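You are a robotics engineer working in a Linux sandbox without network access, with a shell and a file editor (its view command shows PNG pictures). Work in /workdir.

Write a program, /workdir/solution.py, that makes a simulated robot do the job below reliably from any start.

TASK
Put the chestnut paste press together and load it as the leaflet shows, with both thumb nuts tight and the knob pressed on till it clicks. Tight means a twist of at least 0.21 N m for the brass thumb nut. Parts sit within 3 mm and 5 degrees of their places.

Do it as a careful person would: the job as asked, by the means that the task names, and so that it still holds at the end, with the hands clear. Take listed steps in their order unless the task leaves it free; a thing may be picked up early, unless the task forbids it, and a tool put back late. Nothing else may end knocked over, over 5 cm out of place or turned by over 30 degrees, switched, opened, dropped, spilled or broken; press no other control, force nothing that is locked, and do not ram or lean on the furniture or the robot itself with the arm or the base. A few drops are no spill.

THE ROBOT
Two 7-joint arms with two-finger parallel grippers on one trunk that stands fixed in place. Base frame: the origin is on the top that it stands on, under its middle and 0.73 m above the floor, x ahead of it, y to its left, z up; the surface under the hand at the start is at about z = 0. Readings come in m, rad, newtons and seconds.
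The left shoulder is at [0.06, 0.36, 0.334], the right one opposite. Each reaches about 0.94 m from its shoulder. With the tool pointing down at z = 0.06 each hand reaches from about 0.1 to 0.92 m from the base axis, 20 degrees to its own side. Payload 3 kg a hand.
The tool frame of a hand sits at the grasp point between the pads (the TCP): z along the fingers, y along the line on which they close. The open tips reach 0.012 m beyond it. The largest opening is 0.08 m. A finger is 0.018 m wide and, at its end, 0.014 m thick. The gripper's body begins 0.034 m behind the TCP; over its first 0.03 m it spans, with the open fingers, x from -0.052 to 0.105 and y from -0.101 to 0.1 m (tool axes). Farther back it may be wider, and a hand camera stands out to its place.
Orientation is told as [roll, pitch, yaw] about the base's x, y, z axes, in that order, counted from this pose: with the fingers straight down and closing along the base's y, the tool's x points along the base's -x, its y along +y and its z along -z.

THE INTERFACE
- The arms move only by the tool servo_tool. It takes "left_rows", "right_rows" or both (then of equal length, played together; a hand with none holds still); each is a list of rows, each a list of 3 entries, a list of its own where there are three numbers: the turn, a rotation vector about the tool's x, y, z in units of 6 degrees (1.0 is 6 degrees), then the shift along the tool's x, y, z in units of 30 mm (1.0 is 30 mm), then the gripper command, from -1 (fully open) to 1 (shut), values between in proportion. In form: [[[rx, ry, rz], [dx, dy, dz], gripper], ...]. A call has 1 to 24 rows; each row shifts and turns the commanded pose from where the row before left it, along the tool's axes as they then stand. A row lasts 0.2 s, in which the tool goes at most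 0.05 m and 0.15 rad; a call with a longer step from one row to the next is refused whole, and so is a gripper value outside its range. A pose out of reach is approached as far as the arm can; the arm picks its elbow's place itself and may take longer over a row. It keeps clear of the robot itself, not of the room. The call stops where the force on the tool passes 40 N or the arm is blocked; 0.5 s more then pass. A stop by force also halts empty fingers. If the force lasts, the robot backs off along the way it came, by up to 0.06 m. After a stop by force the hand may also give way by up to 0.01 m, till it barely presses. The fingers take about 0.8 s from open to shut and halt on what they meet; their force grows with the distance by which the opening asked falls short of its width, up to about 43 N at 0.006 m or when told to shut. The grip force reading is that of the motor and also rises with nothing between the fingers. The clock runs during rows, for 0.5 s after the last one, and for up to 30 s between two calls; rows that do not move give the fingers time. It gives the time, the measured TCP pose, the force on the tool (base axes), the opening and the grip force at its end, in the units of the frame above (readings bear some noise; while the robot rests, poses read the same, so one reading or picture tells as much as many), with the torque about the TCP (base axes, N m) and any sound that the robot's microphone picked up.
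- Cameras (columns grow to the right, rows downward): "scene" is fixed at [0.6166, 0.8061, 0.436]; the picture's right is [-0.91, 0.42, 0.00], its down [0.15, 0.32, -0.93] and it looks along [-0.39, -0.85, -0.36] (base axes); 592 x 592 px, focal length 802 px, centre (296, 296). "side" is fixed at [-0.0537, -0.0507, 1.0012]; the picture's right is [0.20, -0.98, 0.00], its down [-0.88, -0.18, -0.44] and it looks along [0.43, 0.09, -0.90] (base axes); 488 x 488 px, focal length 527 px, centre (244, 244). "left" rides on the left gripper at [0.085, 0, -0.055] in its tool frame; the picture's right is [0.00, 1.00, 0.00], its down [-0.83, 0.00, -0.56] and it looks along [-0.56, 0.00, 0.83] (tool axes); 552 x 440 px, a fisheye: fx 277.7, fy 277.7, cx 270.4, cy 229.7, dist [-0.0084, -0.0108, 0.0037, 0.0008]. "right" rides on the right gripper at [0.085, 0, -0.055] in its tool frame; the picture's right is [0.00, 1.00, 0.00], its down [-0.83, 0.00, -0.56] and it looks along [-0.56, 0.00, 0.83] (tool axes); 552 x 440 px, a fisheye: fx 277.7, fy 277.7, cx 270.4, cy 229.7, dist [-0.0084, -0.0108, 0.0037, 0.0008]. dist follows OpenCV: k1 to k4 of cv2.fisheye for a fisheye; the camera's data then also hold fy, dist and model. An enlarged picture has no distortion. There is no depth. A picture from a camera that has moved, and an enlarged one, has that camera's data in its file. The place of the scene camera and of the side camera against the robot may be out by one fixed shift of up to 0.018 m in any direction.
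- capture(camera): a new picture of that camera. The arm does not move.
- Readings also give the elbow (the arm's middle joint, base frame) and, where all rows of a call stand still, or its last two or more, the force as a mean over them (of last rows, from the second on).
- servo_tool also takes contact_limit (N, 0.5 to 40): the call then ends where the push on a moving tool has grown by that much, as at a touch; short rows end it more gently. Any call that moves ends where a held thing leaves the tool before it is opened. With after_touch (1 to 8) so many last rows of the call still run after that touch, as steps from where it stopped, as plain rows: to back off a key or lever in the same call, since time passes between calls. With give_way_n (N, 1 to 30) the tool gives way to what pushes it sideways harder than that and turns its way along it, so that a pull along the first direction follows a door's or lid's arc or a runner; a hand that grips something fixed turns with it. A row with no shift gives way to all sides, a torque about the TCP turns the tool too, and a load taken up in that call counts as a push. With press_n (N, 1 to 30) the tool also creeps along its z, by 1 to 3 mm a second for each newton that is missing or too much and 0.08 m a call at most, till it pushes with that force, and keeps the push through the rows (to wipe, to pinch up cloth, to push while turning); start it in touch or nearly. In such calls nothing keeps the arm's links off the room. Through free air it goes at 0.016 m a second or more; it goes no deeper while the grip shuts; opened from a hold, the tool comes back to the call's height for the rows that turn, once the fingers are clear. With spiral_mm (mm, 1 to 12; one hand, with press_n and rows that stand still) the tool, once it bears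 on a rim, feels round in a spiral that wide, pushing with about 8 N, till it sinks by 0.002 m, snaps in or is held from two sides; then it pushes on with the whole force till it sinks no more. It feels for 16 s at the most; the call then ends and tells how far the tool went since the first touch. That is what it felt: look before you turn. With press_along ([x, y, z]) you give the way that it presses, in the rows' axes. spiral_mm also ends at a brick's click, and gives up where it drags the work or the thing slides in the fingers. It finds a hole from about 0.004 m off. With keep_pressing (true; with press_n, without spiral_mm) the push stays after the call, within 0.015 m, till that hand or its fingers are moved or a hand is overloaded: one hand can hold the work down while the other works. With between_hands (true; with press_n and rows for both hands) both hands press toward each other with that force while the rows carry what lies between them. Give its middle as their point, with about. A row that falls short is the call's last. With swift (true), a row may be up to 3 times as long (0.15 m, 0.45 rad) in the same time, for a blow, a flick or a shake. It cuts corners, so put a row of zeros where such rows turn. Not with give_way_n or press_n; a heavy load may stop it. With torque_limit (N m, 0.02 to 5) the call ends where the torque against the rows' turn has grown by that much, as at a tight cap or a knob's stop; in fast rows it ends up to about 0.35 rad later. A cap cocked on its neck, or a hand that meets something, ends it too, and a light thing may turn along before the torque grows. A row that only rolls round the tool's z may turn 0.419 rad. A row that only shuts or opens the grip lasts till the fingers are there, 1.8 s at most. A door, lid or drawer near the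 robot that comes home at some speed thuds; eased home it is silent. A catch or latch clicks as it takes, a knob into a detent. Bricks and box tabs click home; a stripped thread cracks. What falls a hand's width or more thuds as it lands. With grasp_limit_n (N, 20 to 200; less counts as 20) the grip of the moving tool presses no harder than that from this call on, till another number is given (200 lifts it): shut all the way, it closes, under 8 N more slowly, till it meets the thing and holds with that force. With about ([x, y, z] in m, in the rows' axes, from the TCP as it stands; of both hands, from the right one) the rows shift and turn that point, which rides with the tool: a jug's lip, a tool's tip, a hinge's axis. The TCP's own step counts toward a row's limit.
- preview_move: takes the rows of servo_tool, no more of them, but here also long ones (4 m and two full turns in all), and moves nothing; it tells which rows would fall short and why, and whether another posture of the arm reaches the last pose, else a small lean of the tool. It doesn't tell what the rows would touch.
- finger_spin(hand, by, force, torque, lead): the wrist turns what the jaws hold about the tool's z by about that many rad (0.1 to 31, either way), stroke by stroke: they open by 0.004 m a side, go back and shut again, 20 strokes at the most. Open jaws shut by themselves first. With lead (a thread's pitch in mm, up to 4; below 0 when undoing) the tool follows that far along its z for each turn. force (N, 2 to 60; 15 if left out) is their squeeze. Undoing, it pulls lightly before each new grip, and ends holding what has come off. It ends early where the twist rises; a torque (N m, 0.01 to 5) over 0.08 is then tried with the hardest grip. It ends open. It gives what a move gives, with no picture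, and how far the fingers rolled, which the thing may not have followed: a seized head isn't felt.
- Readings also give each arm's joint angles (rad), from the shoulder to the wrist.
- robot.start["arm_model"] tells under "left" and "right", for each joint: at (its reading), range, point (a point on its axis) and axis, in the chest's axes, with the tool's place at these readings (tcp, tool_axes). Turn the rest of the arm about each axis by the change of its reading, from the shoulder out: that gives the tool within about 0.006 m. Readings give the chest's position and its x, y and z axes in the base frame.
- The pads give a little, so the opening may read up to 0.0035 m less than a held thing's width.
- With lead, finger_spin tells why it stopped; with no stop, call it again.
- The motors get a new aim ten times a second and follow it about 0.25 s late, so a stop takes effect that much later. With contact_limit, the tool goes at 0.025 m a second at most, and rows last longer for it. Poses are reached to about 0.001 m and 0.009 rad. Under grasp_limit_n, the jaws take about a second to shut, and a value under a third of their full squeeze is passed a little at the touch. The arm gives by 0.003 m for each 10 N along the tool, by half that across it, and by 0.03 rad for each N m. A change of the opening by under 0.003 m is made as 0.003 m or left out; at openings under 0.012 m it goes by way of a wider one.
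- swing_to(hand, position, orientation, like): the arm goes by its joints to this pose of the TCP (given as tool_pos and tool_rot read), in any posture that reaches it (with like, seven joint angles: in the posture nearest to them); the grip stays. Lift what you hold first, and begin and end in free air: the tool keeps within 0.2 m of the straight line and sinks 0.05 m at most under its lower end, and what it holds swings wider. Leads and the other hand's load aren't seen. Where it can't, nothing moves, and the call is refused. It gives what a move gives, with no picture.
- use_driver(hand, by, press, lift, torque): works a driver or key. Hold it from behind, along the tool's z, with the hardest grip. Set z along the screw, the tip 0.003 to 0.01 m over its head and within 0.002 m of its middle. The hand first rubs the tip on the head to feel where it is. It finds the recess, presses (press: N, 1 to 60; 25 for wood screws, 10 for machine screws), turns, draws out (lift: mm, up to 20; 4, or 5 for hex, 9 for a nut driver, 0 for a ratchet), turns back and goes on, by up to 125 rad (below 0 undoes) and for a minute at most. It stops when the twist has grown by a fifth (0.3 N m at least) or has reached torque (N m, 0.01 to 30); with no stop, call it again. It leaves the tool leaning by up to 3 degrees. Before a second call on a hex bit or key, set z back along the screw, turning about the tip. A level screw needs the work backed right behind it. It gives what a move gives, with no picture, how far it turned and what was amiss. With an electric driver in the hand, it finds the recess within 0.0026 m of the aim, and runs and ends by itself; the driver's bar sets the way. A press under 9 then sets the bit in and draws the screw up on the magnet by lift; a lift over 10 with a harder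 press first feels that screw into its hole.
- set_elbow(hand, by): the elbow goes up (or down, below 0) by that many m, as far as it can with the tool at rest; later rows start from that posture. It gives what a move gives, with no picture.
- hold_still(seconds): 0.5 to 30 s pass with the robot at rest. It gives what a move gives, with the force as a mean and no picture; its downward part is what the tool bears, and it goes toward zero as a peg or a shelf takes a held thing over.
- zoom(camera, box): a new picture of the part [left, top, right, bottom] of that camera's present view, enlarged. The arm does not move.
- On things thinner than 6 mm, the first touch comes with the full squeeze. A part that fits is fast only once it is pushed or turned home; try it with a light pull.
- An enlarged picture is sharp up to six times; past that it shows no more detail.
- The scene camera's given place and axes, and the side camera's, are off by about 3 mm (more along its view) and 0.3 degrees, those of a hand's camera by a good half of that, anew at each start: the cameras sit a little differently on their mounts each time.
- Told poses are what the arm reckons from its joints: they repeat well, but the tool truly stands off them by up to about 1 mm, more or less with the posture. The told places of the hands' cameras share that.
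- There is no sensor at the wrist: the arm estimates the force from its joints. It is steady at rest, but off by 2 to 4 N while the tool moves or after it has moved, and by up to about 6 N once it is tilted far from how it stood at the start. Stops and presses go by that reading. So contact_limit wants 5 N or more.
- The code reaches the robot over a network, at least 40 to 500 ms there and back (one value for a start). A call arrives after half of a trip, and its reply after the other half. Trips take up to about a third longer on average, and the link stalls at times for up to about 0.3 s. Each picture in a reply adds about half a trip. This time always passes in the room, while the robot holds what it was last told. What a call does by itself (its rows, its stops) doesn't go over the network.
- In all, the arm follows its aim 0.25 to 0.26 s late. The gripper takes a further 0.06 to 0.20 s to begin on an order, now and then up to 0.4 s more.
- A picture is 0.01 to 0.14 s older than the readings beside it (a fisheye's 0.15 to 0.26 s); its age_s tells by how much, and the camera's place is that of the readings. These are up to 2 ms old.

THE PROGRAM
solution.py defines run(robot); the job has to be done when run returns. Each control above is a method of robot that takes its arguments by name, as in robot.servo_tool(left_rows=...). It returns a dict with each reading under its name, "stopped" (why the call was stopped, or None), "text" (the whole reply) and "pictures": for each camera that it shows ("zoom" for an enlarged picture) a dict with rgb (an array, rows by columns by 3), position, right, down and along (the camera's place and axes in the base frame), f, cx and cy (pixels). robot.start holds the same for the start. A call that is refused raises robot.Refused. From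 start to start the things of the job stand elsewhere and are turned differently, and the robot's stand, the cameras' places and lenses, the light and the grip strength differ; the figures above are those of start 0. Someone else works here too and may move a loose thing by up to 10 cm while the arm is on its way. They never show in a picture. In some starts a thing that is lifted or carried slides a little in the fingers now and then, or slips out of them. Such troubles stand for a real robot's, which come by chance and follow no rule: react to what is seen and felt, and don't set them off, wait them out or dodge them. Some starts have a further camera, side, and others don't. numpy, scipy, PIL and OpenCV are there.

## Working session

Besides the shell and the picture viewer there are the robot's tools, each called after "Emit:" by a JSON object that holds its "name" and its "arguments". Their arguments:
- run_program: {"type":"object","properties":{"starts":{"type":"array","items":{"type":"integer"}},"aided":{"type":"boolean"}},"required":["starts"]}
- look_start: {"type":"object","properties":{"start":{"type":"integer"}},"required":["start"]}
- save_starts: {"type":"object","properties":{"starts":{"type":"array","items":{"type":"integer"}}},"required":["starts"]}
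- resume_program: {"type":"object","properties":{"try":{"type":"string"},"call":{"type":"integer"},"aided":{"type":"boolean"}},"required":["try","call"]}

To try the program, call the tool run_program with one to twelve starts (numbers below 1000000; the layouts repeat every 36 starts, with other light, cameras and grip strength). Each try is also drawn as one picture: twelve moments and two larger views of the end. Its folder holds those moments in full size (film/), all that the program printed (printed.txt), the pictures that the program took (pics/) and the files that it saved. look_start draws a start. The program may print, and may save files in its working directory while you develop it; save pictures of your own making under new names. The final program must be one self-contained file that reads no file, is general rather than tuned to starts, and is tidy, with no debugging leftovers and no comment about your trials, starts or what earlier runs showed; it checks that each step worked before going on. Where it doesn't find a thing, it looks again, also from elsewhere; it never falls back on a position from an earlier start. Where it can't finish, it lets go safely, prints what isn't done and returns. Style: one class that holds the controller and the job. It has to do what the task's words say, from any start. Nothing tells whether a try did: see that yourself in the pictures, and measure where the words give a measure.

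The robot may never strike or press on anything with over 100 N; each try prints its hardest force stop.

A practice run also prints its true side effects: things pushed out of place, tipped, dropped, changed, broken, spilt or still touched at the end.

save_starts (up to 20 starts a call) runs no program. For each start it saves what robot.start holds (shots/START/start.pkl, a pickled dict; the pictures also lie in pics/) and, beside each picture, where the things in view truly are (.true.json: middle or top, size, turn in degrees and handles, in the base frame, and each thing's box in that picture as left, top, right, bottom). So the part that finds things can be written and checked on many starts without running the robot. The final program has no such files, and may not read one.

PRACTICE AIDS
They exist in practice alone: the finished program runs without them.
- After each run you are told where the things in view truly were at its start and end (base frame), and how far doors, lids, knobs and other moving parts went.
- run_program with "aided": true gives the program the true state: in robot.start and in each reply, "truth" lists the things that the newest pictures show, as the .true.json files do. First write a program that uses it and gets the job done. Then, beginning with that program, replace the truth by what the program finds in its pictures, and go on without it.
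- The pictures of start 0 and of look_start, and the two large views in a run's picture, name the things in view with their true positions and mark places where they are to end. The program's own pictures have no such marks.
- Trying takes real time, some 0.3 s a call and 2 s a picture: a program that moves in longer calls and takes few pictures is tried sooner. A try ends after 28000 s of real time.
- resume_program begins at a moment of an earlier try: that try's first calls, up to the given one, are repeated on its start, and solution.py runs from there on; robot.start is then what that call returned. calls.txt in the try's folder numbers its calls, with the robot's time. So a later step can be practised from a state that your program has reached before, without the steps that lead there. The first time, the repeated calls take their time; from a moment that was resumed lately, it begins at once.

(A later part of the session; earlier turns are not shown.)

```bash
cd /workdir && cat src/a_geom* src/b_kin* src/c_parts*
```

```text
"""Assembles and loads the chestnut paste press, in the order of its leaflet.

Lengths are in millimetres and angles in radians; a pose is a 4 x 4 matrix in the base frame.
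"""
from functools import lru_cache
from heapq import heappop, heappush
from itertools import product
from types import SimpleNamespace as Record

import cv2
import numpy as np
from scipy.spatial.transform import Rotation

DEG = np.pi / 180


# ----------------------------------------------------------------------------------------------
# Poses
# ----------------------------------------------------------------------------------------------

def spin(axis, angle):
    """Rotation matrices about the x (0), y (1) or z (2) axis."""
    angle = np.asarray(angle, float)
    out = np.zeros(angle.shape + (3, 3))
    i, j = (axis + 1) % 3, (axis + 2) % 3
    out[..., axis, axis] = 1
    out[..., i, i] = out[..., j, j] = np.cos(angle)
    out[..., j, i] = np.sin(angle)
    out[..., i, j] = -np.sin(angle)
    return out


def frame(position=(0, 0, 0), rotation=np.eye(3)):
    out = np.eye(4)
    out[:3, :3], out[:3, 3] = rotation, position
    return out


def upright(position, yaw=0.0):
    return frame(position, spin(2, yaw))


def shifted(pose, shift):
    return frame(pose[:3, 3] + shift, pose[:3, :3])


def raised(pose, height):
    return shifted(pose, (0, 0, height))


def apply(pose, points):
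    return np.asarray(points) @ pose[:3, :3].T + pose[:3, 3]


def inverse(pose):
    return np.linalg.inv(pose)


def yaw_of(pose):
    return np.arctan2(pose[1, 0] - pose[0, 1], pose[0, 0] + pose[1, 1])


def lean_of(pose):
    return np.arccos(np.clip(pose[2, 2], -1, 1))


def turn_between(start, goal):
    """The rotation vector from one pose to another, in the first one's axes."""
    return Rotation.from_matrix(start[:3, :3].T @ goal[:3, :3]).as_rotvec()


def turned(vector):
    return Rotation.from_rotvec(vector).as_matrix()


def norm(vectors):
    return np.linalg.norm(vectors, axis=-1)


def unit(vectors):
    return vectors / (norm(vectors)[..., None] + 1e-12)


def circle(radius, z=0, x=0, y=0, count=24):
    angles = (np.arange(count) + 0.5) * 2 * np.pi / count
    return np.c_[x + radius * np.cos(angles), y + radius * np.sin(angles), np.full(count, z)]


FINGERS_DOWN = np.diag([-1.0, 1.0, -1.0])


def tool_axes(yaw, tilt=0.0):
    """The tool turned about the vertical and tilted about the line on which its jaws close."""
    return spin(2, yaw) @ spin(1, tilt) @ FINGERS_DOWN


# ----------------------------------------------------------------------------------------------
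# The robot's arms and hands
# ----------------------------------------------------------------------------------------------

SIDES = {"left": -1, "right": 1}
OTHER = {"left": "right", "right": "left"}
JOINT_LOW = np.array([-2.862, -1.728, -2.862, 0.105, -2.862, -0.576, -3.648])
JOINT_HIGH = np.array([2.862, 1.728, 2.862, 3.037, 2.862, 3.124, 2.077])
UPPER_ARM, FOREARM, HAND_LINK = np.array([[82.5, 0, 316], [-82.5, 0, 384], [-88, 0, 207]])
PARKED = np.array([-1.5, -0.3, 0, 2.45, 0, 1.14, 0])
POLE = np.array([(-15, 0, 100), (-135, 0, 700)])
POLE_GAP = 160
FINGER_TIP = 12

# The hand without its fingers, as boxes in the tool frame: (x from, to, y from, to, z from, to).
HAND_BOXES = [(-22, 22, -101, 101, -50, -33), (-31, 31, -101, 101, -105, -50),
              (-52, -27, -16, 16, -86, -44), (66, 105, -14, 14, -74, -35),
              (25, 85, -13, 13, -102, -60), (-44, 44, -22, 22, -190, -103),
              (-35, 35, -92, 50, -190, -103)]


def shoulder(hand):
    return np.array([60.0, -360.0 * SIDES[hand], 334.0])


def limbs(hand, joints):
    """The places of the elbow and the wrist, and the forearm's axes, for one posture or many."""
    q1, q2, q3, q4 = np.transpose(joints)[:4]
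    upper = spin(2, SIDES[hand] * q1) @ spin(1, q2) @ spin(2, SIDES[hand] * q3)
    lower = upper @ spin(1, q4)
    elbow = shoulder(hand) + upper @ UPPER_ARM
    return elbow, elbow + lower @ FOREARM, lower


def forward(hand, joints):
    """The tool's pose in a posture."""
    _, wrist, lower = limbs(hand, joints)
    last = lower @ spin(2, SIDES[hand] * joints[4]) @ spin(1, joints[5])
    return frame(wrist + last @ HAND_LINK, last @ spin(2, SIDES[hand] * joints[6]))


def from_pole(points):
    return norm(np.cross(points - POLE[0], unit(POLE[1] - POLE[0])))


def postures(hand, pose):
    """All joint angles that reach a pose, for a fine sweep of the last joint."""
    side = SIDES[hand]
    q7 = np.linspace(JOINT_LOW[6], JOINT_HIGH[6], 500)
    last = pose[:3, :3] @ spin(2, -side * q7)
    reach = pose[:3, 3] - last @ HAND_LINK - shoulder(hand)
    local = np.einsum("nij,ni->nj", last, reach)
    a, b = norm(UPPER_ARM), norm(FOREARM)
    crook = np.arctan2(UPPER_ARM[0], UPPER_ARM[2]) - np.arctan2(FOREARM[0], FOREARM[2])
    with np.errstate(invalid="ignore"):
        q4 = np.arccos((norm(reach) ** 2 - a * a - b * b) / (2 * a * b)) + crook
        span = spin(1, -q4) @ UPPER_ARM + FOREARM
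        spread = np.arccos(span[:, 2] / np.hypot(local[:, 0], local[:, 2]))
    found = []
    for q6 in np.arctan2(-local[:, 0], local[:, 2]) + np.array([spread, -spread]):
        fifth = last @ spin(1, -q6)
        seen = np.einsum("nij,ni->nj", fifth, reach) * span[:, :1]
        q5 = -np.arctan2(seen[:, 1], seen[:, 0])
        upper = fifth @ spin(2, -q5) @ spin(1, -q4)
        for k in (1, -1):
            found.append(np.c_[side * np.arctan2(k * upper[:, 1, 2], k * upper[:, 0, 2]),
                               k * np.arccos(np.clip(upper[:, 2, 2], -1, 1)),
                               side * np.arctan2(k * upper[:, 2, 1], -k * upper[:, 2, 0]), q4,
                               side * q5, (q6 - JOINT_LOW[5]) % (2 * np.pi) + JOINT_LOW[5], q7])
    found = np.vstack(found)
    return found[((found > JOINT_LOW + 0.03) & (found < JOINT_HIGH - 0.03)).all(1)]


def easiest_posture(hand, pose, below=None):
    """The least strained joint angles for a pose, and their strain (infinite if there are none).

    Given a posture below, they are ones from which the arm can glide down to it. An arm with its
    elbow turned aside can't do that through the upright stand of its shoulder.
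    """
    found = postures(hand, pose)
    found = found[(found[:, 1] > -1.25) & (found[:, 3] > 0.6)]
    if below is None:
        found = found[abs(found[:, 2]) < 1.9]
    elif abs(below[2]) > 0.25 and below[1] > 0:
        found = found[(found[:, 1] > 0.15) & (abs(found - below).max(1) < 1.1)]
    else:
        found = found[abs(found - below).max(1) < 0.7]
    elbow, wrist, _ = limbs(hand, found)
    spare = from_pole(np.linspace(elbow, wrist, 7)).min(0, initial=np.inf) - POLE_GAP
    room = np.minimum(found - JOINT_LOW, JOINT_HIGH - found)
    strain = (3 * np.exp(-room / 0.15).sum(1) + 3 * np.exp((0.6 - found[:, 3]) / 0.15) + 2 * np.exp(-abs(spare) / 8)
              + 1.5 * np.minimum(abs(found[:, 2]), found[:, 2] ** 2) + 0.7 * found[:, 4] ** 2)
    strain[spare < 0] = np.inf
    return (found[strain.argmin()], strain.min()) if np.isfinite(strain).any() else (None, np.inf)


def box_skin(box, spacing=6):
    """Points on the surface of a box."""
    ticks = [np.linspace(low, high, int((high - low) / spacing) + 2)
             for low, high in zip(box[::2], box[1::2])]
    grid = np.stack(np.meshgrid(*ticks), -1).reshape(-1, 3)
    return grid[((grid == box[::2]) | (grid == box[1::2])).any(1)]


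def finger_boxes(opening):
    gap = opening / 2
    one = [(-9, 9, gap, gap + 14, -6, FINGER_TIP), (-11, 11, gap + 2, gap + 20, -16, -6),
           (-11, 11, gap + 2, gap + 26, -34, -16)]
    return one + [(x0, x1, -y1, -y0, z0, z1) for x0, x1, y0, y1, z0, z1 in one]


HAND_SKIN = np.vstack([box_skin(box) for box in HAND_BOXES])


def hand_skin(opening):
    return np.vstack([HAND_SKIN] + [box_skin(box, 4) for box in finger_boxes(opening)])


# ----------------------------------------------------------------------------------------------
# The parts of the press
# ----------------------------------------------------------------------------------------------

POST = 62
POST_TOP = 178


def line_edge(start, end):
    """An edge is a row of points, each followed by the direction in which the edge runs there."""
    start, way = np.array(start, float), np.subtract(end, start)
    count = int(norm(way) / 1.5) + 1
    return np.c_[start + np.outer(np.arange(count) + 0.5, way / count), np.tile(unit(way), (count, 1))]


def rim_edge(x, radius, z):
    points = circle(radius, count=int(3 * radius) + 10)
    return np.c_[points + (x, 0, z), np.cross((0, 0, 1), unit(points))]


def slab_edges(a, b, corner, top):
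    edges = []
    for z in (0, top):
        for side in (-1, 1):
            edges.append(line_edge((corner - a, side * b, z), (a - corner, side * b, z)))
            edges.append(line_edge((side * a, corner - b, z), (side * a, b - corner, z)))
    return edges


def tubes_of(x, outline):
    """A turned body as a stack of tubes: x, inner and outer radius, underside and top."""
    corners = np.array(outline, float)
    (r0, z0), (r1, z1) = corners.T, np.roll(corners, 1, 0).T
    levels = np.unique(np.r_[z0, *(np.arange(min(a, b), max(a, b), 2.5)
                                   for a, b in zip(z0[r0 != r1], z1[r0 != r1]))])
    tubes = []
    for low, high in zip(levels, levels[1:]):
        z = (low + high) / 2
        cut = (z0 < z) != (z1 < z)
        radii = r0[cut] + (r1 - r0)[cut] * (z - z0[cut]) / (z1 - z0)[cut]
        tubes.append((x, radii.min(), radii.max(), low, high))
    return tubes


def shape(*lathes, slab=None, holes=()):
    """Turned bodies (x, outline as (radius, z) corners) and a slab with round holes (x, radius).

    A slab is (half length, half width, corner radius, thickness).
    """
    rims = [(x, r, z) for x, outline in lathes for r, z in outline if r]
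    rims += [(x, r, z) for x, r in holes for z in (0, slab[3])]
    return Record(lathes=lathes, slab=slab, holes=holes,
                  creases=np.vstack([rim_edge(*rim) for rim in rims] + (slab_edges(*slab) if slab else [])),
                  tubes=np.array([tube for lathe in lathes for tube in tubes_of(*lathe)]).reshape(-1, 5),
                  height=max(z for _, _, z in rims) if slab else max(z for _, z in lathes[0][1]),
                  radius=np.hypot(*slab[:2]) if slab else max(r for _, r, _ in rims))


def turned_part(*outline):
    return shape((0, outline))


POST_OUTLINE = ((0, 18), (7.9, 18), (7.9, 62), (3.95, 62), (3.95, 176.8), (2.8, 178), (0, 178))
SHAPES = {
    "base": shape((-POST, POST_OUTLINE), (POST, POST_OUTLINE),
                  (0, ((23.8, 18), (27.3, 18), (27.3, 23.5), (23.8, 23.5))), slab=(94.9, 54.8, 12, 18)),
    "cup": turned_part((0, 0), (20.7, 0), (27.1, 21), (25.6, 21), (0, 3)),
    "shelf": shape(slab=(77.9, 27.95, 0, 8), holes=((-POST, 4.9), (0, 18.6), (POST, 4.9))),
    "die": turned_part((0, 0), (17.5, 0), (17.5, 8.5), (27.1, 8.5), (27.1, 15.5), (26.5, 16), (19.6, 16),
                       (19.6, 26.6), (18.4, 30), (0, 30)),
    "ring": turned_part((20.85, 0), (26.5, 0), (26.95, 0.5), (26.95, 6.5), (26.5, 7), (20.85, 7),
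                        (20.05, 6.2), (20.05, 0.8)),
    "barrel": turned_part((20.35, 0), (24.7, 0), (24.7, 50), (20.35, 50)),
    "paste": turned_part((0, 0), (17.1, 0), (18.4, 1.3), (18.4, 34), (17.4, 35), (0, 35)),
    "piston": turned_part((0, 0), (19.1, 0), (19.5, 0.7), (19.5, 11.3), (18.7, 12.2), (6.05, 12.2),
                          (6.05, 75.1), (4, 75.1), (4, 84), (3, 85), (0, 85)),
    "sleeve": turned_part((4.6, 0), (8.5, 0), (9, 0.5), (9, 81.5), (8.5, 82), (5.45, 82), (4.6, 81.15)),
    "bar": shape(slab=(77.9, 16.9, 0, 10), holes=((-POST, 4.8), (0, 10.6), (POST, 4.8))),
    "bush": turned_part((6.6, 0), (9.65, 0), (9.65, 10.3), (15, 10.3), (15, 17.5), (14.5, 18), (7.25, 18),
                        (6.6, 17.35)),
    "nut": turned_part((4.3, 0), (7.9, 0), (7.9, 4.4), (13.95, 4.4), (13.95, 13.5), (13.45, 14), (5.15, 14),
                       (4.3, 13.2)),
    "knob": turned_part((0, 0), (12.9, 0), (12.9, 11.6), (19, 11.6), (19, 19), (17.7, 21.5), (0, 25)),
}

# The edges of the robot's own wide open pads, by which each hand camera is set right.
PAD_LINES = [((8.95, 42.5, 9.9), (8.8, 53.2, 10.3)), ((8.6, 49.5, 9.5), (8.9, 49.4, -3.4)),
             ((8.8, 54.2, 9.1), (9, 54.25, -3.4)), ((7.5, 48, -5.45), (-6.7, 48, -5.4)),
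             ((-8.3, 47.2, -5.3), (-8.9, 42.4, -4.8))]
SHAPES["pads"] = Record(lathes=(), tubes=(), slab=None, creases=np.vstack(
    [line_edge(*np.multiply(line, (1, side, 1))) for line in PAD_LINES for side in (1, -1)]))


def leaflet_step(kind, seat, gates, width, tip, at=0, spots=((0, 0),), short=0):
    """One step of the leaflet.

    The part ends with its underside at the height seat, at the distance at along the line of the
    posts. On the way down it has to pass the gates, each a part that guides it and the height at
    which they meet. It is gripped across width at one of the spots, with the finger tips tip above
    its underside, and is let go short of its seat where the hand cannot follow it all the way.
    """
    return Record(kind=kind, seat=seat, gates=gates, width=width, tip=tip, at=at, spots=spots,
                  short=short)


ON_POSTS = [("base", POST_TOP)]
LEAFLET = [
    leaflet_step("cup", 18, [("base", 23.5)], 54, 10),
    leaflet_step("shelf", 62, ON_POSTS, 11.7, 1.5, spots=((0, -22.15), (0, 22.15))),
    leaflet_step("die", 62, [("shelf", 70)], 39, 19),
    leaflet_step("ring", 78, [("die", 92)], 7, 2.5, spots=((0, -23.2), (0, 23.2)), short=12.5),
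    leaflet_step("barrel", 85, [("die", 92)], 49.2, 33),
    leaflet_step("paste", 92, [("barrel", 135)], 36.8, 25, short=20),
    leaflet_step("piston", 127, [("barrel", 135)], 12, 57, short=1),
    leaflet_step("sleeve", 70, ON_POSTS, 18, 71, at=-POST),
    leaflet_step("sleeve", 70, ON_POSTS, 18, 71, at=POST),
    leaflet_step("bar", 152, [("base", 212), *ON_POSTS], 34, 2, spots=((-42, 0), (42, 0))),
    leaflet_step("bush", 152, [("piston", 212), ("piston", 202), ("bar", 162)], 30, 12.5, short=5),
    leaflet_step("nut", 162, ON_POSTS, 28, 8, at=-POST, short=6),
    leaflet_step("nut", 162, ON_POSTS, 28, 8, at=POST, short=6),
    leaflet_step("knob", 203, [("piston", 212)], 38, 10, short=2),
]


def bounds(body, margin):
    """Points around a body."""
    form = SHAPES[body.kind]
    if form.slab:
        a, b = np.add(form.slab[:2], margin)
        outline = box_skin((-a, a, -b, b, 0, 0), 15)
    else:
        outline = circle(form.radius + margin, count=12)
    return apply(body.pose, np.vstack([outline, outline + (0, 0, form.height)]))


def alike(kind, pose):
    """The poses that a part's symmetry makes the same."""
    return [pose @ upright((0, 0, 0), yaw * DEG) for yaw in range(0, 360, 180 if SHAPES[kind].slab else 10)]
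```

```bash
cd /workdir && cat src/d_room* src/g_plan*
```

```text
# ----------------------------------------------------------------------------------------------
# The room as a map of heights
# ----------------------------------------------------------------------------------------------

CELL = 2
MAP_CORNER = np.array([-300, -1000])
MAP_SIZE = (650, 1000)
MARGINS = (0, 2, 4, 6, 10, 14, 20, 30)
ROBOT_FRONT = 200
TALLEST = 280
LEAFLET_SLOPE = 1.65
CELLS = np.moveaxis(np.indices(MAP_SIZE + (1,)), 0, -1)[:, :, 0] * CELL + (*(MAP_CORNER + CELL / 2), 0)


def cell_middles(z):
    return CELLS + (0, 0, z)


def grown(mask, margin):
    return cv2.distanceTransform((~mask).astype(np.uint8), cv2.DIST_L2, 5) * CELL <= margin


def cell_of(points):
    index = ((points[..., :2] - MAP_CORNER) // CELL).astype(int)
    return np.clip(index[..., 0], 0, MAP_SIZE[0] - 1), np.clip(index[..., 1], 0, MAP_SIZE[1] - 1)


def stamp(heights, outline, top):
    """Raises the map to top within the convex hull of some points."""
    corners = np.round(((outline[:, :2] - MAP_CORNER) / CELL - 0.5)[:, ::-1] * 16).astype(np.int32)
    patch = cv2.fillConvexPoly(np.zeros(MAP_SIZE, np.uint8), cv2.convexHull(corners), 1, shift=4)
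    np.maximum(heights, top, out=heights, where=patch > 0)


def stamp_part(heights, kind, pose):
    form = SHAPES[kind]
    if form.slab:
        a, b, _, top = form.slab
        corners = apply(pose, [(x, y, top) for x in (-a, a) for y in (-b, b)])
        stamp(heights, corners, corners[:, 2].max())
    for x, outline in form.lathes:
        for radius, z in outline:
            rim = apply(pose, circle(radius, z, x))
            stamp(heights, rim, rim[:, 2].max())


@lru_cache(None)
def robot_heights():
    """The robot's feet and the leaning pole between them, with the room that they are to be left."""
    heights = np.zeros(MAP_SIZE, np.float32)
    stamp(heights, circle(62), 62)
    stamp(heights, np.array([(x, y) for x in (-100, 73) for y in (-33, 33)]), 115)
    for x, _, z in np.linspace(*POLE, 25):
        stamp(heights, np.vstack([circle(34, 0, x), circle(34, 0, -200)]), z + 25)
    for hand in SIDES:
        x, y, _ = shoulder(hand)
        stamp(heights, np.vstack([circle(90, 0, x, y), circle(100, 0, x - 70, y)]), 140)
        stamp(heights, circle(90, 0, x, y), 400)
    return heights


def stamp_idle_arm(heights, hand, angle):
    """The shoulder housing and the upper arm of an arm that waits with its first joint at an angle."""
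    x, y, _ = shoulder(hand)
    dx, dy, _ = spin(2, SIDES[hand] * angle) @ (0, 62, 0)
    stamp(heights, np.vstack([circle(92, 0, x + dx, y + dy), circle(92, 0, x - dx, y - dy)]), 420)
    stamp(heights, circle(90, 0, x, y), 700)


def widened(heights, margin):
    return cv2.dilate(heights, cv2.getStructuringElement(cv2.MORPH_ELLIPSE, (2 * (margin // CELL) + 1,) * 2))


def maps_of(heights):
    """The map grown sideways: by each of the margins for the hand, and by the forearm's radius."""
    hand = [np.maximum(heights, robot_heights())]
    for more in np.diff(MARGINS):
        hand.append(widened(hand[-1], more))
    return Record(hand=np.array(hand), arm=widened(widened(heights, 24), 24))


def clearance(maps, points):
    """The widest of the margins that the points keep from everything; -1 if they touch."""
    i, j = cell_of(points)
    kept = int((maps.hand[:, i, j] < points[:, 2]).all(1).sum())
    return MARGINS[kept - 1] if kept else -1


# ----------------------------------------------------------------------------------------------
# Planning
# ----------------------------------------------------------------------------------------------

TILTS = np.array([0, 12, -12, 24, -24, 36, -36, 48]) * DEG
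TILT_COST = 12
RELAY_COST = 7
WAYPOINTS = [(-0.5, 2.5), (-0.05, 2.05)]


def grasp_of(step, spot, tilt):
    """The tool's pose in the frame of the part that it holds."""
    axes = tool_axes(0, tilt)
    height = step.tip + 6 * np.cos(tilt) + 9 * abs(np.sin(tilt))
    return frame((*spot, height) - (FINGER_TIP - 6) * axes[:, 2], axes)


def grasp_on(part, grasp):
    """The tool's pose for a grasp of a part, leaving aside how the part leans."""
    return frame(apply(part.pose, grasp[:3, 3]), spin(2, yaw_of(part.pose)) @ grasp[:3, :3])


def waiting_angle(hand, poses):
    """The angle at which an arm waits so that its shoulder housing is out of the way of some poses."""
    x, y = min((pose[:2, 3] - shoulder(hand)[:2] for pose in poses), key=norm)
    away = np.arctan2(SIDES[hand] * y, x) - np.pi
    return PARKED[0] if np.hypot(x, y) > 340 else round(float(np.clip(away, -2.8, -1.3)), 1)


def arm_is_clear(maps, hand, joints):
    """Whether forearm and wrist touch nothing."""
    elbow, wrist, _ = limbs(hand, joints)
    points = np.vstack([np.linspace(elbow, wrist, 9), apply(forward(hand, joints), [(0, 0, -207)])])
    return (maps.arm[cell_of(points)] < points[:, 2] - 62).all() and from_pole(points).min() > 100


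def descent_to(maps, hand, tool, skin, crest):
    """The postures in which an arm goes straight down to a pose from the height crest, and their
    cost; None if it can't."""
    room = clearance(maps, apply(tool, skin))
    if room < 2:
        return None
    line, worst = [None], 0
    for rise in np.linspace(0, max(crest - tool[2, 3], 30), 5):
        joints, strain = easiest_posture(hand, raised(tool, rise), line[-1])
        if joints is None or not arm_is_clear(maps, hand, joints):
            return None
        line.append(joints)
        worst = max(worst, strain)
    return Record(hand=hand, tool=tool, low=line[1], high=line[-1], cost=worst + 20 / room)


def free_roll(maps, hand, joints, skin):
    """The range of the last joint, about its present angle, in which the hand touches nothing."""
    pose, ends = forward(hand, joints), []
    for way in (-0.1, 0.1):
        roll = 0
        while (JOINT_LOW[6] + 0.45 < joints[6] + roll + way < JOINT_HIGH[6] - 0.45 and clearance(
                maps, apply(pose @ upright((0, 0, 0), SIDES[hand] * (roll + way)), skin)) >= 4):
            roll += way
        ends.append(joints[6] + roll)
    return ends


def swing_room(maps, hand, start, goal, skin):
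    """The clearance of a swing between two postures; -1 if it strays too far from a straight line."""
    line = np.linspace(start, goal, 5 + int(abs(goal - start).max() / 0.08))
    poses = [forward(hand, joints) for joints in line]
    path = np.array([pose[:3, 3] for pose in poses])
    if (norm(path - np.linspace(path[0], path[-1], len(path))).max() > 150
            or path[:, 2].min() < min(path[0, 2], path[-1, 2]) - 30
            or not all(arm_is_clear(maps, hand, joints) for joints in line[1:-1:2])):
        return -1
    return min(clearance(maps, apply(pose, skin)) for pose in poses)


def route(maps, hand, start, goal, skin):
    """The shortest chain of swings to a posture that keeps clear of the room."""
    stops = [start, goal] + [np.array([q1, q2, 0, q4, 0, np.pi - q2 - q4, q7])
                                for q1 in np.arange(-1.6, 1.3, 0.4) for q2, q4 in WAYPOINTS
                                for q7 in np.linspace(start[6], goal[6], 3)]
    ends = min(clearance(maps, apply(forward(hand, joints), skin)) for joints in (start, goal))
    for needed in (min(ends, 30), min(ends, 10)):
        queue, reached = [(0, 0, [0])], set()
        while queue:
            _, length, chain = heappop(queue)
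            here = chain[-1]
            if here in reached or (here and swing_room(maps, hand, stops[chain[-2]], stops[here], skin) < max(needed, 0)):
                continue
            if here == 1:
                return [stops[index] for index in chain[1:]]
            reached.add(here)
            for index, joints in enumerate(stops):
                longer = length + 1 + norm(joints - stops[here])
                if index not in reached:
                    heappush(queue, (longer + norm(goal - joints) + (index != 1), longer, chain + [index]))
    raise RuntimeError("there is no clear way for the arm")


def free_places(kind, taken):
    """Poses in which a part can stand on the table, well clear of the cells that are taken."""
    crowded = grown(taken, 12)
    places = lattice((150, 480, 0), 30) + (390, 0, 0)
    poses = [upright(place, yaw * DEG) for place in places[norm((places - (400, 0, 0)) * (1.5, 1, 0)).argsort()]
             for yaw in (range(0, 180, 30) if SHAPES[kind].slab else [0])]
    a, b = SHAPES[kind].slab[:2] if SHAPES[kind].slab else [SHAPES[kind].radius + 10] * 2
    cover = box_skin((-a, a, -b, b, 0, 0), 8)
    return [pose for pose in poses if not crowded[cell_of(apply(pose, cover))].any()]
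```

```bash
cd /workdir && cat src/h_job*
```

```text
# ----------------------------------------------------------------------------------------------
# The job
# ----------------------------------------------------------------------------------------------

# Where each hand camera looks at the table from (x, y, yaw), first and when that isn't enough.
STATIONS = [{"left": [(360, 520, 0), (450, 180, 0), (220, 140, 0)],
             "right": [(360, -480, 0), (450, -180, 0), (220, -140, 0)]},
            {"left": [(260, 680, -40), (470, 380, -60), (380, 60, -30)],
             "right": [(260, -640, 40), (470, -380, 60), (380, -60, 30)]}]
SEARCH_ORDER = ["shelf", "bar", "ring", "die", "paste", "bush", "nut", "knob", "piston", "sleeve", "cup", "barrel"]
GENTLY_GRIPPED = ("cup", "ring", "barrel")
PASTE_OPENING = 33
PITCH = 1.5
NUDGES = [[(0, 0, 0)], [(0, 0, 0), *circle(1.3, count=4)], [(0, 0, 0), *circle(2.2, count=6)]]
ATTEMPTS = 6


class Job:
    """Drives the robot through the leaflet. A move that goes wrong raises RuntimeError."""

    def __init__(self, robot):
        self.robot = robot
        self.readings = robot.start
        self.asked = {hand: self.opening(hand) for hand in SIDES}
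        self.fisheyes = {hand: lens_of(robot.start["pictures"][hand]) for hand in SIDES}
        self.told_mounts = {hand: inverse(self.pose(hand)) @ told_eye(robot.start["pictures"][hand])
                            for hand in SIDES}
        self.mounts = {}
        self.room = Record(heights=np.zeros(MAP_SIZE, np.float32))
        self.loose = []
        self.press = []
        self.to_do = list(LEAFLET)
        self.hand = "left"
        self.load = None
        self.clicked = False
        self.doubted = []
        self.shunned = []

    # Readings and plain moves of the working hand

    def pose(self, hand=None):
        hand = hand or self.hand
        axes = Rotation.from_euler("xyz", self.readings[hand + "_tool_rot"]).as_matrix() @ FINGERS_DOWN
        return frame(1000 * np.array(self.readings[hand + "_tool_pos"]), axes)

    def opening(self, hand=None):
        return 1000 * self.readings[(hand or self.hand) + "_opening"]

    def joints(self, hand=None):
        return np.array(self.readings[(hand or self.hand) + "_joint angles"])

    def command(self, name, **arguments):
        """Tells whether the call ended at a touch or a twist that it was asked to feel for."""
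        self.readings = getattr(self.robot, name)(**arguments)
        self.clicked |= "snap" in str(self.readings.get("heard"))
        stopped = self.readings["stopped"]
        if stopped and "asked" not in stopped and (self.load or "left the tool" not in stopped):
            raise RuntimeError(stopped)
        if self.load and self.opening() < self.load.opening - 3:
            raise RuntimeError(f"the {self.load.part.kind} has left the fingers")
        return bool(stopped)

    def play(self, rows, **options):
        """Plays rows, each a turn and a shift in the tool's axes."""
        grip = float(np.clip(1 - self.asked[self.hand] / 40, -1, 1))
        rows = [[(np.array(turn) / (6 * DEG)).tolist(), (np.array(shift) / 30).tolist(), grip] for turn, shift in rows]
        return any(self.command("servo_tool", **{self.hand + "_rows": rows[first:first + 24]}, **options)
                   for first in range(0, len(rows), 24))

    def glide(self, goal, pace, settle=False, **options):
        """Moves the tool straight to a pose, by pace a row."""
        start = self.pose()
        turn, way = turn_between(start, goal), goal[:3, 3] - start[:3, 3]
        count = int(max(norm(way) / pace, norm(turn) / 0.12)) + 1
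        rows = [(turn / count, way @ start[:3, :3] @ turned(turn * row / count) / count) for row in range(count)]
        touched = self.play(rows + [np.zeros((2, 3))] * 2 * settle, **options)
        if not touched and norm(self.pose()[:3, 3] - goal[:3, 3]) > 6 + pace / 2:
            raise RuntimeError("the arm fell short of its aim")
        return touched

    def lift(self, height, pace, **options):
        return self.glide(raised(self.pose(), height), pace, **options)

    def grip(self, opening, **options):
        self.asked[self.hand] = min(opening, 80)
        self.play([np.zeros((2, 3))], **options)

    def skin(self):
        """Points on the hand and its load, in the tool's frame."""
        load = [bounds(Record(kind=self.load.part.kind, pose=inverse(self.load.grasp)), 0)] if self.load else []
        return np.vstack([hand_skin(self.opening())[::2], *load])

    def maps(self, hand, angle=None, without=None):
        """What one hand has to keep clear of, with the other arm waiting at an angle."""
        heights = self.room.heights.copy()
        stamp_idle_arm(heights, OTHER[hand], angle or self.joints(OTHER[hand])[0])
        for part in self.loose + self.press:
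            if part is not without:
                stamp_part(heights, part.kind, part.pose)
        return maps_of(heights)

    def swing(self, goal):
        for joints in route(self.maps(self.hand), self.hand, self.joints(), goal, self.skin()):
            self.swing_straight(self.joints(), joints)

    def swing_straight(self, start, goal):
        """Swings from one posture to another. Close to itself the robot only lets the tool glide."""
        pose = forward(self.hand, goal)
        try:
            self.command("swing_to", hand=self.hand, position=(pose[:3, 3] / 1000).tolist(), like=goal.tolist(),
                         orientation=Rotation.from_matrix(pose[:3, :3] @ FINGERS_DOWN).as_euler("xyz").tolist())
        except self.robot.Refused:
            if abs(goal - start).max() < 0.3:
                self.glide(pose, 25)
            else:
                self.swing_straight(start, (start + goal) / 2)
                self.swing_straight((start + goal) / 2, goal)

    def rise(self):
        """Takes the hand and its load straight up, slowly at first, until they clear everything."""
        height = TALLEST - FINGER_TIP - apply(self.pose(), self.skin())[:, 2].min()
        if height > 2:
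            slow, tool = min(height, 32), self.pose()
            up = tool[2, :3]
            count = int((height - slow) / 30) + 1
            self.play([((0, 0, 0), up * slow / 4)] * 4 + [((0, 0, 0), up * (height - slow) / count)] * count)

    def use(self, hand, angle=PARKED[0]):
        """Makes one hand the working one; the other arm goes to wait at an angle."""
        self.hand, waiting = OTHER[hand], np.r_[angle, PARKED[1:]]
        if abs((self.joints() - waiting) / (1, 3, 3, 3, 3, 3, 3)).max() > 0.15:
            self.swing(waiting)
        self.hand = hand

    # Looking

    def view(self, picture):
        view = view_of(picture, told_eye(picture) @ inverse(self.told_mounts[self.hand]), self.mounts[self.hand])
        mask_hand(view, self.opening())
        return view

    def zoom(self, middle, half):
        """An enlarged picture of a part of the hand camera's view."""
        middle = np.clip(middle, half, self.fisheyes[self.hand].size - half)
        box = np.r_[middle - half, middle + half].astype(float)
        return self.robot.zoom(camera=self.hand, box=box.tolist())["pictures"]["zoom"]

    def look_at(self, points):
        eye = self.pose() @ self.mounts[self.hand]
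        pixels = through(self.fisheyes[self.hand], apply(inverse(eye), points))
        low, high = pixels.min(0), pixels.max(0)
        return self.view(self.zoom((low + high) / 2, np.clip(max(high - low) / 2, 48, 170)))

    def set_camera_right(self):
        told = self.told_mounts[self.hand]
        picture = self.zoom(self.fisheyes[self.hand].centre + (0, 105), np.array([160, 65]))
        self.mounts[self.hand] = shifted(told, -mount_error(view_of(picture, told_eye(picture) @ inverse(told), told)))

    def survey(self):
        """Maps the table and finds the base and the parts that are still to be fitted."""
        wide, close = [], []
        for stations in STATIONS:
            for hand in sorted(SIDES, key=lambda hand: hand != self.hand):
                self.use(hand)
                self.grip(80)
                for x, y, yaw in stations[hand]:
                    axes = tool_axes(yaw * DEG, 22 * DEG)
                    tool = frame((x, y, 450) - axes @ self.told_mounts[hand][:3, 3], axes)
                    self.swing(easiest_posture(hand, tool)[0])
                    self.play([np.zeros((2, 3))])
                    if hand not in self.mounts:
                        self.set_camera_right()
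                    wide.append(self.view(self.robot.capture(camera=hand)["pictures"][hand]))
                    close.append(self.view(self.zoom(self.fisheyes[hand].centre - (0, 60), 150)))
            self.room = room_of(wide)
            for view in close:
                mask_leaflets(view, self.room)
            if self.find_base(close) and self.find_parts(close):
                break
        if not self.press:
            raise RuntimeError("the base is not to be seen")
        for part in self.press[:1] + self.loose:
            take_out(self.room, part)

    def choose(self, views, kind, allowed):
        """The likeliest part of a kind on the allowed cells; None if nothing is like it."""
        found = find(views, kind, allowed)
        for part in found:
            part.likeness *= 0.6 ** sum(doubt.kind == kind and norm(doubt.pose[:2, 3] - part.pose[:2, 3]) < 10
                                        for doubt in self.doubted)
        best = max(found, key=lambda part: part.likeness, default=None)
        return best if best and best.likeness > 0.45 * LOOKS[kind].usual else None

    def find_base(self, views):
        covered = cv2.blur(self.room.bare.astype(np.float32), (41, 41)) < 0.8
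        base = self.choose(views, "base", self.room.within & covered)
        if base and len(self.press) < 3:
            self.move_press(base.pose)
        return bool(self.press)

    def move_press(self, pose):
        self.press = self.press or [Record(kind="base", pose=pose)]
        change = min(alike("base", pose), key=lambda pose: norm(turn_between(self.press[0].pose, pose)))
        change = change @ inverse(self.press[0].pose)
        for part in self.press:
            part.pose = change @ part.pose
        self.level_press()

    def level_press(self):
        """Stands each part of the press upright at the height of its seat."""
        base = self.press[0].pose
        level = upright(base[:3, 3] * (1, 1, 0), yaw_of(base)) @ inverse(base)
        for part, seat in zip(self.press, [0] + [step.seat for step in LEAFLET]):
            pose = level @ part.pose
            part.pose = upright((*pose[:2, 3], seat), yaw_of(pose))

    def find_parts(self, views):
        """Tells whether all parts were found beyond doubt."""
        self.loose = []
        for kind in sorted((step.kind for step in self.to_do), key=SEARCH_ORDER.index):
            allowed = self.room.within.copy()
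            for other in self.press[:1] + self.loose:
                allowed &= ~footprint(other, 0.7 * (SHAPES[kind].slab or (0, SHAPES[kind].radius))[1])
            part = self.choose(views, kind, allowed)
            if part:
                self.loose.append(part)
        return sum(part.likeness > 0.65 * LOOKS[part.kind].usual for part in self.loose) == len(self.to_do)

    def sight_part(self, part):
        """Measures where a loose part stands, from close by."""
        others = [other for other in self.loose + self.press if other is not part]
        seen = Record(kind=part.kind, pose=part.pose)
        view = self.look_at(bounds(seen, 10))
        if not in_sight(view, bounds(seen, 0)).any():
            return
        seen.pose = shifted(seen.pose, best_shift([view], [seen], lattice((8, 8, 0), 0.5), others))
        lean = 3 if part.kind == "paste" else 0.3
        fit([view], [group([seen], (3, 3, 2, lean, lean, 2 if SHAPES[part.kind].slab else 0))], others)
        if likeness([view], seen, others) < 0.5 * LOOKS[part.kind].usual:
            self.doubted.append(Record(kind=part.kind, pose=part.pose))
            raise RuntimeError(f"the {part.kind} is not where it was")
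        sag = min((rest - seen.pose[2, 3] for rest in LOOKS[part.kind].rests), key=abs)
        part.pose = raised(seen.pose, sag if abs(sag) < 5 else 0)

    def sight_load(self, view, others):
        """Measures how the load sits in the fingers."""
        load = self.load
        squeeze = view.tool @ np.diag([1, load.opening / load.step.width if load.part.kind == "paste" else 1, 1, 1])
        kept = Record(kind=load.part.kind, pose=squeeze @ inverse(load.grasp))
        shift = best_shift([view], [kept], lattice((12, 0, 12), 0.6) @ view.tool[:3, :3].T, others)
        slid = Record(kind=kept.kind, pose=shifted(kept.pose, shift))
        for body in (kept, slid):
            fit([view], [group([body], (1.5, 0.7, 1.5, 0.7, 2, 0.7 if SHAPES[body.kind].slab else 0))], others)
            body.support = support(view, [body], others)
        seen = slid if slid.support > 1.1 * kept.support else kept
        if seen.support < 0.2:
            raise RuntimeError(f"the {seen.kind} does not sit right in the fingers")
        held = inverse(squeeze) @ seen.pose
        load.grasp = inverse(frame(held[:3, 3], Rotation.from_matrix(held[:3, :3]).as_matrix()))
        return seen

    def sight_press(self, points, reach):
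        """Measures where the press and the load are, in one picture of some points."""
        held = Record(kind=self.load.part.kind, pose=self.pose() @ inverse(self.load.grasp))
        view = self.look_at(np.vstack([points, bounds(held, 5)]))
        held = self.sight_load(view, self.press)
        shift = best_shift([view], self.press, lattice((reach, reach, 0), reach / 8), [held], reach / 12)
        kept, slid = ([Record(kind=part.kind, pose=shifted(part.pose, way)) for part in self.press] for way in (0, shift))
        for press in (kept, slid):
            play = [group([part], (0.5, 0.5, 0.3, 0, 0, 0.3 if SHAPES[part.kind].slab else 0)) for part in press[1:]]
            fit([view], [group(press, (2, 2, 1, 0.2, 0.2, 1)), *play], [held])
        seen = slid if support(view, slid, [held]) > 1.1 * support(view, kept, [held]) + 0.02 else kept
        if support(view, seen, [held]) < 0.2:
            raise RuntimeError("the press is not where it was")
        self.press = seen

    # Planning

    def seat_of(self, step, gate=-1):
        """Where a step's part sits when it is in line with one of its gates."""
        kind, height = step.gates[gate]
        guide = next(part.pose for part in self.press if part.kind == kind)
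        x, y, _ = apply(guide, (step.at, 0, height - guide[2, 3]))
        return upright((x, y, step.seat), yaw_of(self.press[0].pose))

    def best_descent(self, maps, hand, step, pose, grasp, opening, screw=False):
        """The cheapest descent that brings a grasp to a pose of the part, or to one like it."""
        skin, found = hand_skin(min(opening, 80)), []
        for stance in alike(step.kind, pose):
            way = descent_to(maps, hand, stance @ grasp, skin, TALLEST + step.tip)
< truncated lines 293-296 >
...                                 and norm(turn_between(bad.tool, way.tool)) < 0.5 for bad in self.shunned)
                found.append(way)
        if screw:
            found = sorted(found, key=lambda way: way.cost)[:8]
            for way in found:
                way.cost += 8 / (np.ptp(free_roll(maps, hand, way.low, skin)) + 0.01) - 1.6
        return min(found, key=lambda way: way.cost, default=None)

    def free_places(self, part):
        taken = ~self.room.bare
        for other in self.loose + self.press:
            if other is not part:
                taken |= footprint(other, 4)
        return free_places(part.kind, taken)

    def plan(self, step, part):
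        """How to take a part and where to bring it: to the press, or else to a place on the table
        from which it can get there."""
        maps = lru_cache(None)(lambda hand, angle: self.maps(hand, angle, part))
        stops = [part.pose, raised(self.seat_of(step), step.short)]

        @lru_cache(None)
        def descent(stop, hand, angle, spot, tilt):
            return self.best_descent(maps(hand, angle), hand, step, stops[stop], grasp_of(step, spot, tilt),
                                     step.width + (8 if stop == 1 else 12), stop == 1 and step.kind == "nut")

        def leg(start, end):
            best = Record(cost=np.inf)
            tilts = TILTS[:1] if end == 1 and step.kind == "nut" else TILTS
            for tilt, hand, spot in product(tilts, SIDES, step.spots):
                angle = waiting_angle(OTHER[hand], [stops[stop] for stop in (start, end) if stop < 2])
                cost = TILT_COST * abs(tilt) + 0.6 * (hand != self.hand)
                ways = {}
                for stop in sorted((start, end)):
                    ways[stop] = cost < best.cost - 0.6 and descent(stop, hand, angle, spot, tilt)
                    cost += ways[stop].cost if ways[stop] else np.inf
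                if cost < best.cost:
                    best = Record(cost=cost, part=part, angle=angle, pick=ways[start], put=ways[end], final=end == 1)
            return best

        best = leg(0, 1)
        if best.cost > 12:
            for place in self.free_places(part)[:90 if SHAPES[part.kind].slab else 12]:
                stops.append(place)
                first = leg(0, len(stops) - 1)
                if first.cost + RELAY_COST < best.cost:
                    first.cost += RELAY_COST + leg(len(stops) - 1, 1).cost
                    best = min(best, first, key=lambda plan: plan.cost)
        return best

    # Handling

    def go_down(self, tool, slowly_from):
        """Goes to a pose below, slowly over the last part of the way."""
        if self.pose()[2, 3] > tool[2, 3] + slowly_from + 5:
            self.glide(raised(tool, slowly_from), 30)
        self.glide(tool, 8, settle=True)

    def take(self, step, part, pick):
        self.grip(step.width + 12)
        self.shunned.append(pick)
        self.swing(pick.high)
        part.pose = pick.stance
        self.play([np.zeros((2, 3))])
        self.sight_part(part)
        self.go_down(raised(grasp_on(part, pick.grasp), SHAPES[part.kind].height - step.tip + 25), 24)
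        self.sight_part(part)
        tool = grasp_on(part, pick.grasp)
        self.glide(raised(tool, SHAPES[part.kind].height - step.tip + 5), 5)
        if self.glide(tool, 3, contact_limit=8) and self.pose()[2, 3] > tool[2, 3] + 2.5:
            raise RuntimeError(f"the hand met something on its way to the {part.kind}")
        if part.kind == "paste":
            self.grip(PASTE_OPENING)
        else:
            self.grip(0, grasp_limit_n=20 if part.kind in GENTLY_GRIPPED else 200)
        if not -5.5 < self.opening() - step.width < 2:
            raise RuntimeError(f"the fingers did not close on the {part.kind}")
        off = inverse(part.pose @ pick.grasp) @ self.pose()
        grasp = pick.grasp @ frame(off[:3, 3] * (1, 0, 1), spin(1, turn_between(np.eye(4), off)[1]))
        self.loose = [other for other in self.loose if other is not part]
        self.load = Record(part=part, step=step, grasp=grasp, opening=self.opening())
        self.shunned.pop()
        self.rise()

    def underside(self):
        return (self.pose() @ inverse(self.load.grasp))[2, 3]

    def lower_to(self, height, pace, force):
        """Lowers the load until its underside is at a height; tells whether it got there."""
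        self.lift(height - self.underside(), pace, contact_limit=force)
        return self.underside() < height + 2

    def let_go(self):
        """Opens the fingers and lifts them off the part, which is returned."""
        part, step = self.load.part, self.load.step
        part.pose = self.pose() @ inverse(self.load.grasp)
        self.load = None
        self.grip(step.width + 8)
        self.lift(SHAPES[part.kind].height - step.tip + 15, 5, settle=True)
        return part

    def set_down(self, put):
        """Stands the load on the table."""
        self.swing(put.high)
        self.go_down(raised(put.stance, 40) @ self.load.grasp, 24)
        held = Record(kind=self.load.part.kind, pose=self.pose() @ inverse(self.load.grasp))
        self.sight_load(self.look_at(bounds(held, 12)), [])
        self.glide(raised(put.stance, 6) @ self.load.grasp, 5, contact_limit=10)
        self.lower_to(-1, 1, 6)
        self.loose.append(self.let_go())
        self.rise()

    def held_seat(self, step, gate):
        """A step's seat, turned as the load is."""
        seat, held = self.seat_of(step, gate), self.pose() @ inverse(self.load.grasp)
        if SHAPES[step.kind].slab:
            return min(alike(step.kind, seat), key=lambda pose: norm(turn_between(held, pose)))
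        return upright(seat[:3, 3], yaw_of(held))

    def look_over_seat(self, step):
        """Holds the load where one picture shows both it and what it has to go on or into."""
        form, seat, top = SHAPES[step.kind], self.held_seat(step, 0), step.gates[0][1]
        mouth = Record(kind=step.kind, pose=raised(seat, top - step.seat))
        if form.slab:
            maps, side = self.maps(self.hand), np.copysign(1, self.load.grasp[1, 3])
            asides = [mouth.pose @ frame((0, side * way, 20)) @ self.load.grasp for way in (-60, -40, 70, 0)]
            tool = next((tool for tool in asides if descent_to(maps, self.hand, tool, self.skin(), 0)), asides[-1])
            points = apply(self.press[0].pose, list(product((-POST, POST), [0], (0, POST_TOP))))
        else:
            tool = raised(mouth.pose, 18 + 1.3 * form.radius) @ self.load.grasp
            points = apply(mouth.pose, np.vstack([circle(form.radius + 12), circle(form.radius + 12, -20)]))
        self.go_down(tool, 24)
        self.sight_press(points, 3)

    def pass_gate(self, step, gate, nudges):
        """Leads the load down past one of its gates, trying each nudge in turn."""
        height = step.gates[gate][1]
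        seat = self.held_seat(step, gate)
        for nudge in nudges:
            for gap in (12, 6, 3, 1.5):
                if self.underside() > height + gap + 1 or gap < 2:
                    tool = shifted(seat, np.add(nudge, (0, 0, height + gap - step.seat))) @ self.load.grasp
                    self.glide(tool, max(gap / 2, 2), contact_limit=8)
            if self.lower_to(max(height - 6, step.seat + step.short), 1.5, 8):
                return True
            self.lift(height + 5 - self.underside(), 2)
        return False

    def insert(self, step, put):
        self.shunned.append(put)
        self.swing(put.high)
        self.play([np.zeros((2, 3))])
        self.sight_press(bounds(self.press[0], 0), 8)
        for nudges in NUDGES:
            if clearance(self.maps(self.hand), apply(raised(self.held_seat(step, -1), step.short) @ self.load.grasp,
                                                     hand_skin(step.width + 8)[:len(HAND_SKIN)])) < 0:
                raise RuntimeError(f"the hand has no room with the {step.kind} held like this")
            self.look_over_seat(step)
            if all(self.pass_gate(step, gate, nudges) for gate in range(len(step.gates))) and self.slide_home(step):
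                self.shunned.pop()
                return
            self.lift(step.gates[0][1] + 20 - self.underside(), 5)
        raise RuntimeError(f"the {step.kind} does not go in")

    def slide_home(self, step):
        end = step.seat + step.short
        for force in (10, 13, 16):
            if self.underside() < end + 6 or self.lower_to(end + 4, 5, force):
                return self.lower_to(end - 0.5, 1, 6) or self.underside() < end + 3
        return False

    def roll(self, angle, sink=0.0, **options):
        """Turns the tool about its own axis, clockwise from above; returns whether a twist
        stopped it and how far it got."""
        count, start = int(abs(angle) / 0.35) + 1, self.joints()[6]
        twisted = self.play([((0, 0, angle / count), (0, 0, sink / count))] * count, **options)
        return twisted, SIDES[self.hand] * (self.joints()[6] - start)

    def screw_down(self, step):
        """Turns a nut down its post stroke by stroke, until two strokes running end at a firm twist."""
        load, side = self.load, SIDES[self.hand]
        x, y, floor = (self.held_seat(step, 0) @ load.grasp)[:3, 3]
        first, last = sorted(side * np.array(free_roll(self.maps(self.hand), self.hand, self.joints(),
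                                                       hand_skin(step.width + 10))))
        height, total, firm = self.pose()[2, 3], 0, 0
        while total < 65:
            angle = min(last - side * self.joints()[6], 4.2)
            sink = min(angle / (2 * np.pi) * PITCH, self.pose()[2, 3] - floor)
            twisted, angle = self.roll(angle, sink, torque_limit=0.45 if total < 45 else 0.3)
            total += angle
            height = max(floor, height - angle / (2 * np.pi) * PITCH)
            firm = firm + 1 if twisted and height < floor + 1.5 else 0
            if firm > 1 and angle < 1.5:
                return
            self.load = None
            self.grip(step.width + 10)
            self.roll(max(first, last - (1.5 if firm else 4.2)) - side * self.joints()[6])
            self.glide(frame((x, y, height), tool_axes(yaw_of(self.pose() @ frame(rotation=FINGERS_DOWN)))), 2)
            self.grip(0)
            self.load = load
        raise RuntimeError("the nut does not come tight")

    def press_home(self, step):
        """Pushes the knob with the shut fingers, briefly so as to spare the paste, until it clicks."""
        top = self.seat_of(step)[:3, 3] + (0, 0, SHAPES["knob"].height + step.short)
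        axes = self.pose()[:3, :3]
        tool = frame(top - FINGER_TIP * axes[:, 2], axes)
        self.glide(raised(tool, 15), 5)
        self.grip(0)
        for force in (14, 19, 24, 30, 36):
            if not self.clicked:
                self.glide(raised(tool, 3), 3)
                self.play([((0, 0, 0), -5 * axes[2])] * 6 + [((0, 0, 0), 20 * axes[2])], contact_limit=force, after_touch=1)
        self.glide(raised(tool, 20), 5)
        self.grip(60)
        if not self.clicked:
            raise RuntimeError("the knob does not click")

    def check_seat(self, step, part):
        """Looks whether a part that was let go sits in its place."""
        seat = part.pose = upright(self.seat_of(step)[:3, 3], yaw_of(part.pose))
        view = self.look_at(bounds(part, 15))
        shifts = lattice((2, 2, 14), 0.7) + (0, 0, 11.9)
        part.pose = shifted(seat, best_shift([view], [part], shifts, self.press))
        fit([view], [group([part], (1.5, 1.5, 1.5, 2, 2, 0.5 if SHAPES[part.kind].slab else 0))], self.press)
        off = part.pose[:3, 3] - seat[:3, 3]
        if support(view, [part], self.press) < 0.2:
            raise RuntimeError(f"the {part.kind} is not in its place")
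        if norm(off[:2]) > 3 or abs(off[2]) > 3 or lean_of(part.pose) > 5 * DEG:
            self.loose.append(part)
            return False
        self.press.append(part)
        self.level_press()
        return True

    def carry_out(self, step):
        """Takes a step's part one leg further; tells whether it is in its place then."""
        plans = [self.plan(step, part) for part in self.loose if part.kind == step.kind]
        plan = min(plans, key=lambda plan: plan.cost, default=None)
        if not plan:
            raise RuntimeError(f"the {step.kind} is not to be seen")
        if plan.cost == np.inf:
            raise RuntimeError(f"no hand can bring the {step.kind} to its place")
        self.use(plan.pick.hand, plan.angle)
        self.take(step, plan.part, plan.pick)
        if not plan.final:
            self.set_down(plan.put)
            return False
        self.clicked = False
        self.insert(step, plan.put)
        if step.kind == "nut":
            self.screw_down(step)
        part = self.let_go()
        if step.kind == "knob":
            self.press_home(step)
        done = self.check_seat(step, part)
        self.rise()
        return done

    def free_hand(self):
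        """After a trouble: lifts the hand clear and stands what it still holds on the table."""
        if self.load and (self.opening() < self.load.opening - 3 or "left the tool" in str(self.readings["stopped"])):
            self.load = None
        if not self.load:
            self.grip(self.opening() + 8)
        self.rise()
        if self.load:
            load, maps = self.load, self.maps(self.hand)
            ways = (self.best_descent(maps, self.hand, load.step, place, load.grasp, load.step.width + 12)
                    for place in self.free_places(load.part))
            put = next((way for way in ways if way), None)
            if not put:
                raise RuntimeError(f"there is no free place for the {load.part.kind}")
            self.set_down(put)

    def get_ready(self):
        """Lifts both hands from where they start and parks the one that looks second."""
        for self.hand in SIDES:
            tool = self.pose()
            self.glide(frame((min(tool[0, 3], 560), tool[1, 3], 400), tool[:3, :3]), 30)
        self.use("left")

    def run(self):
        self.get_ready()
        lost, troubles = True, 0
        while self.to_do and troubles < ATTEMPTS:
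            try:
                if lost:
                    self.free_hand()
                    self.survey()
                    lost = False
                if self.carry_out(self.to_do[0]):
                    self.to_do.pop(0)
                    troubles = 0
                else:
                    troubles += 0.5
            except (RuntimeError, self.robot.Refused) as trouble:
                print(f"{self.to_do[0].kind}: {trouble}")
                lost, troubles = True, troubles + 1
        if self.to_do:
            self.free_hand()
            print("Not done: " + ", ".join(step.kind for step in self.to_do))
        self.use(OTHER[self.hand])


def run(robot):
    Job(robot).run()
```

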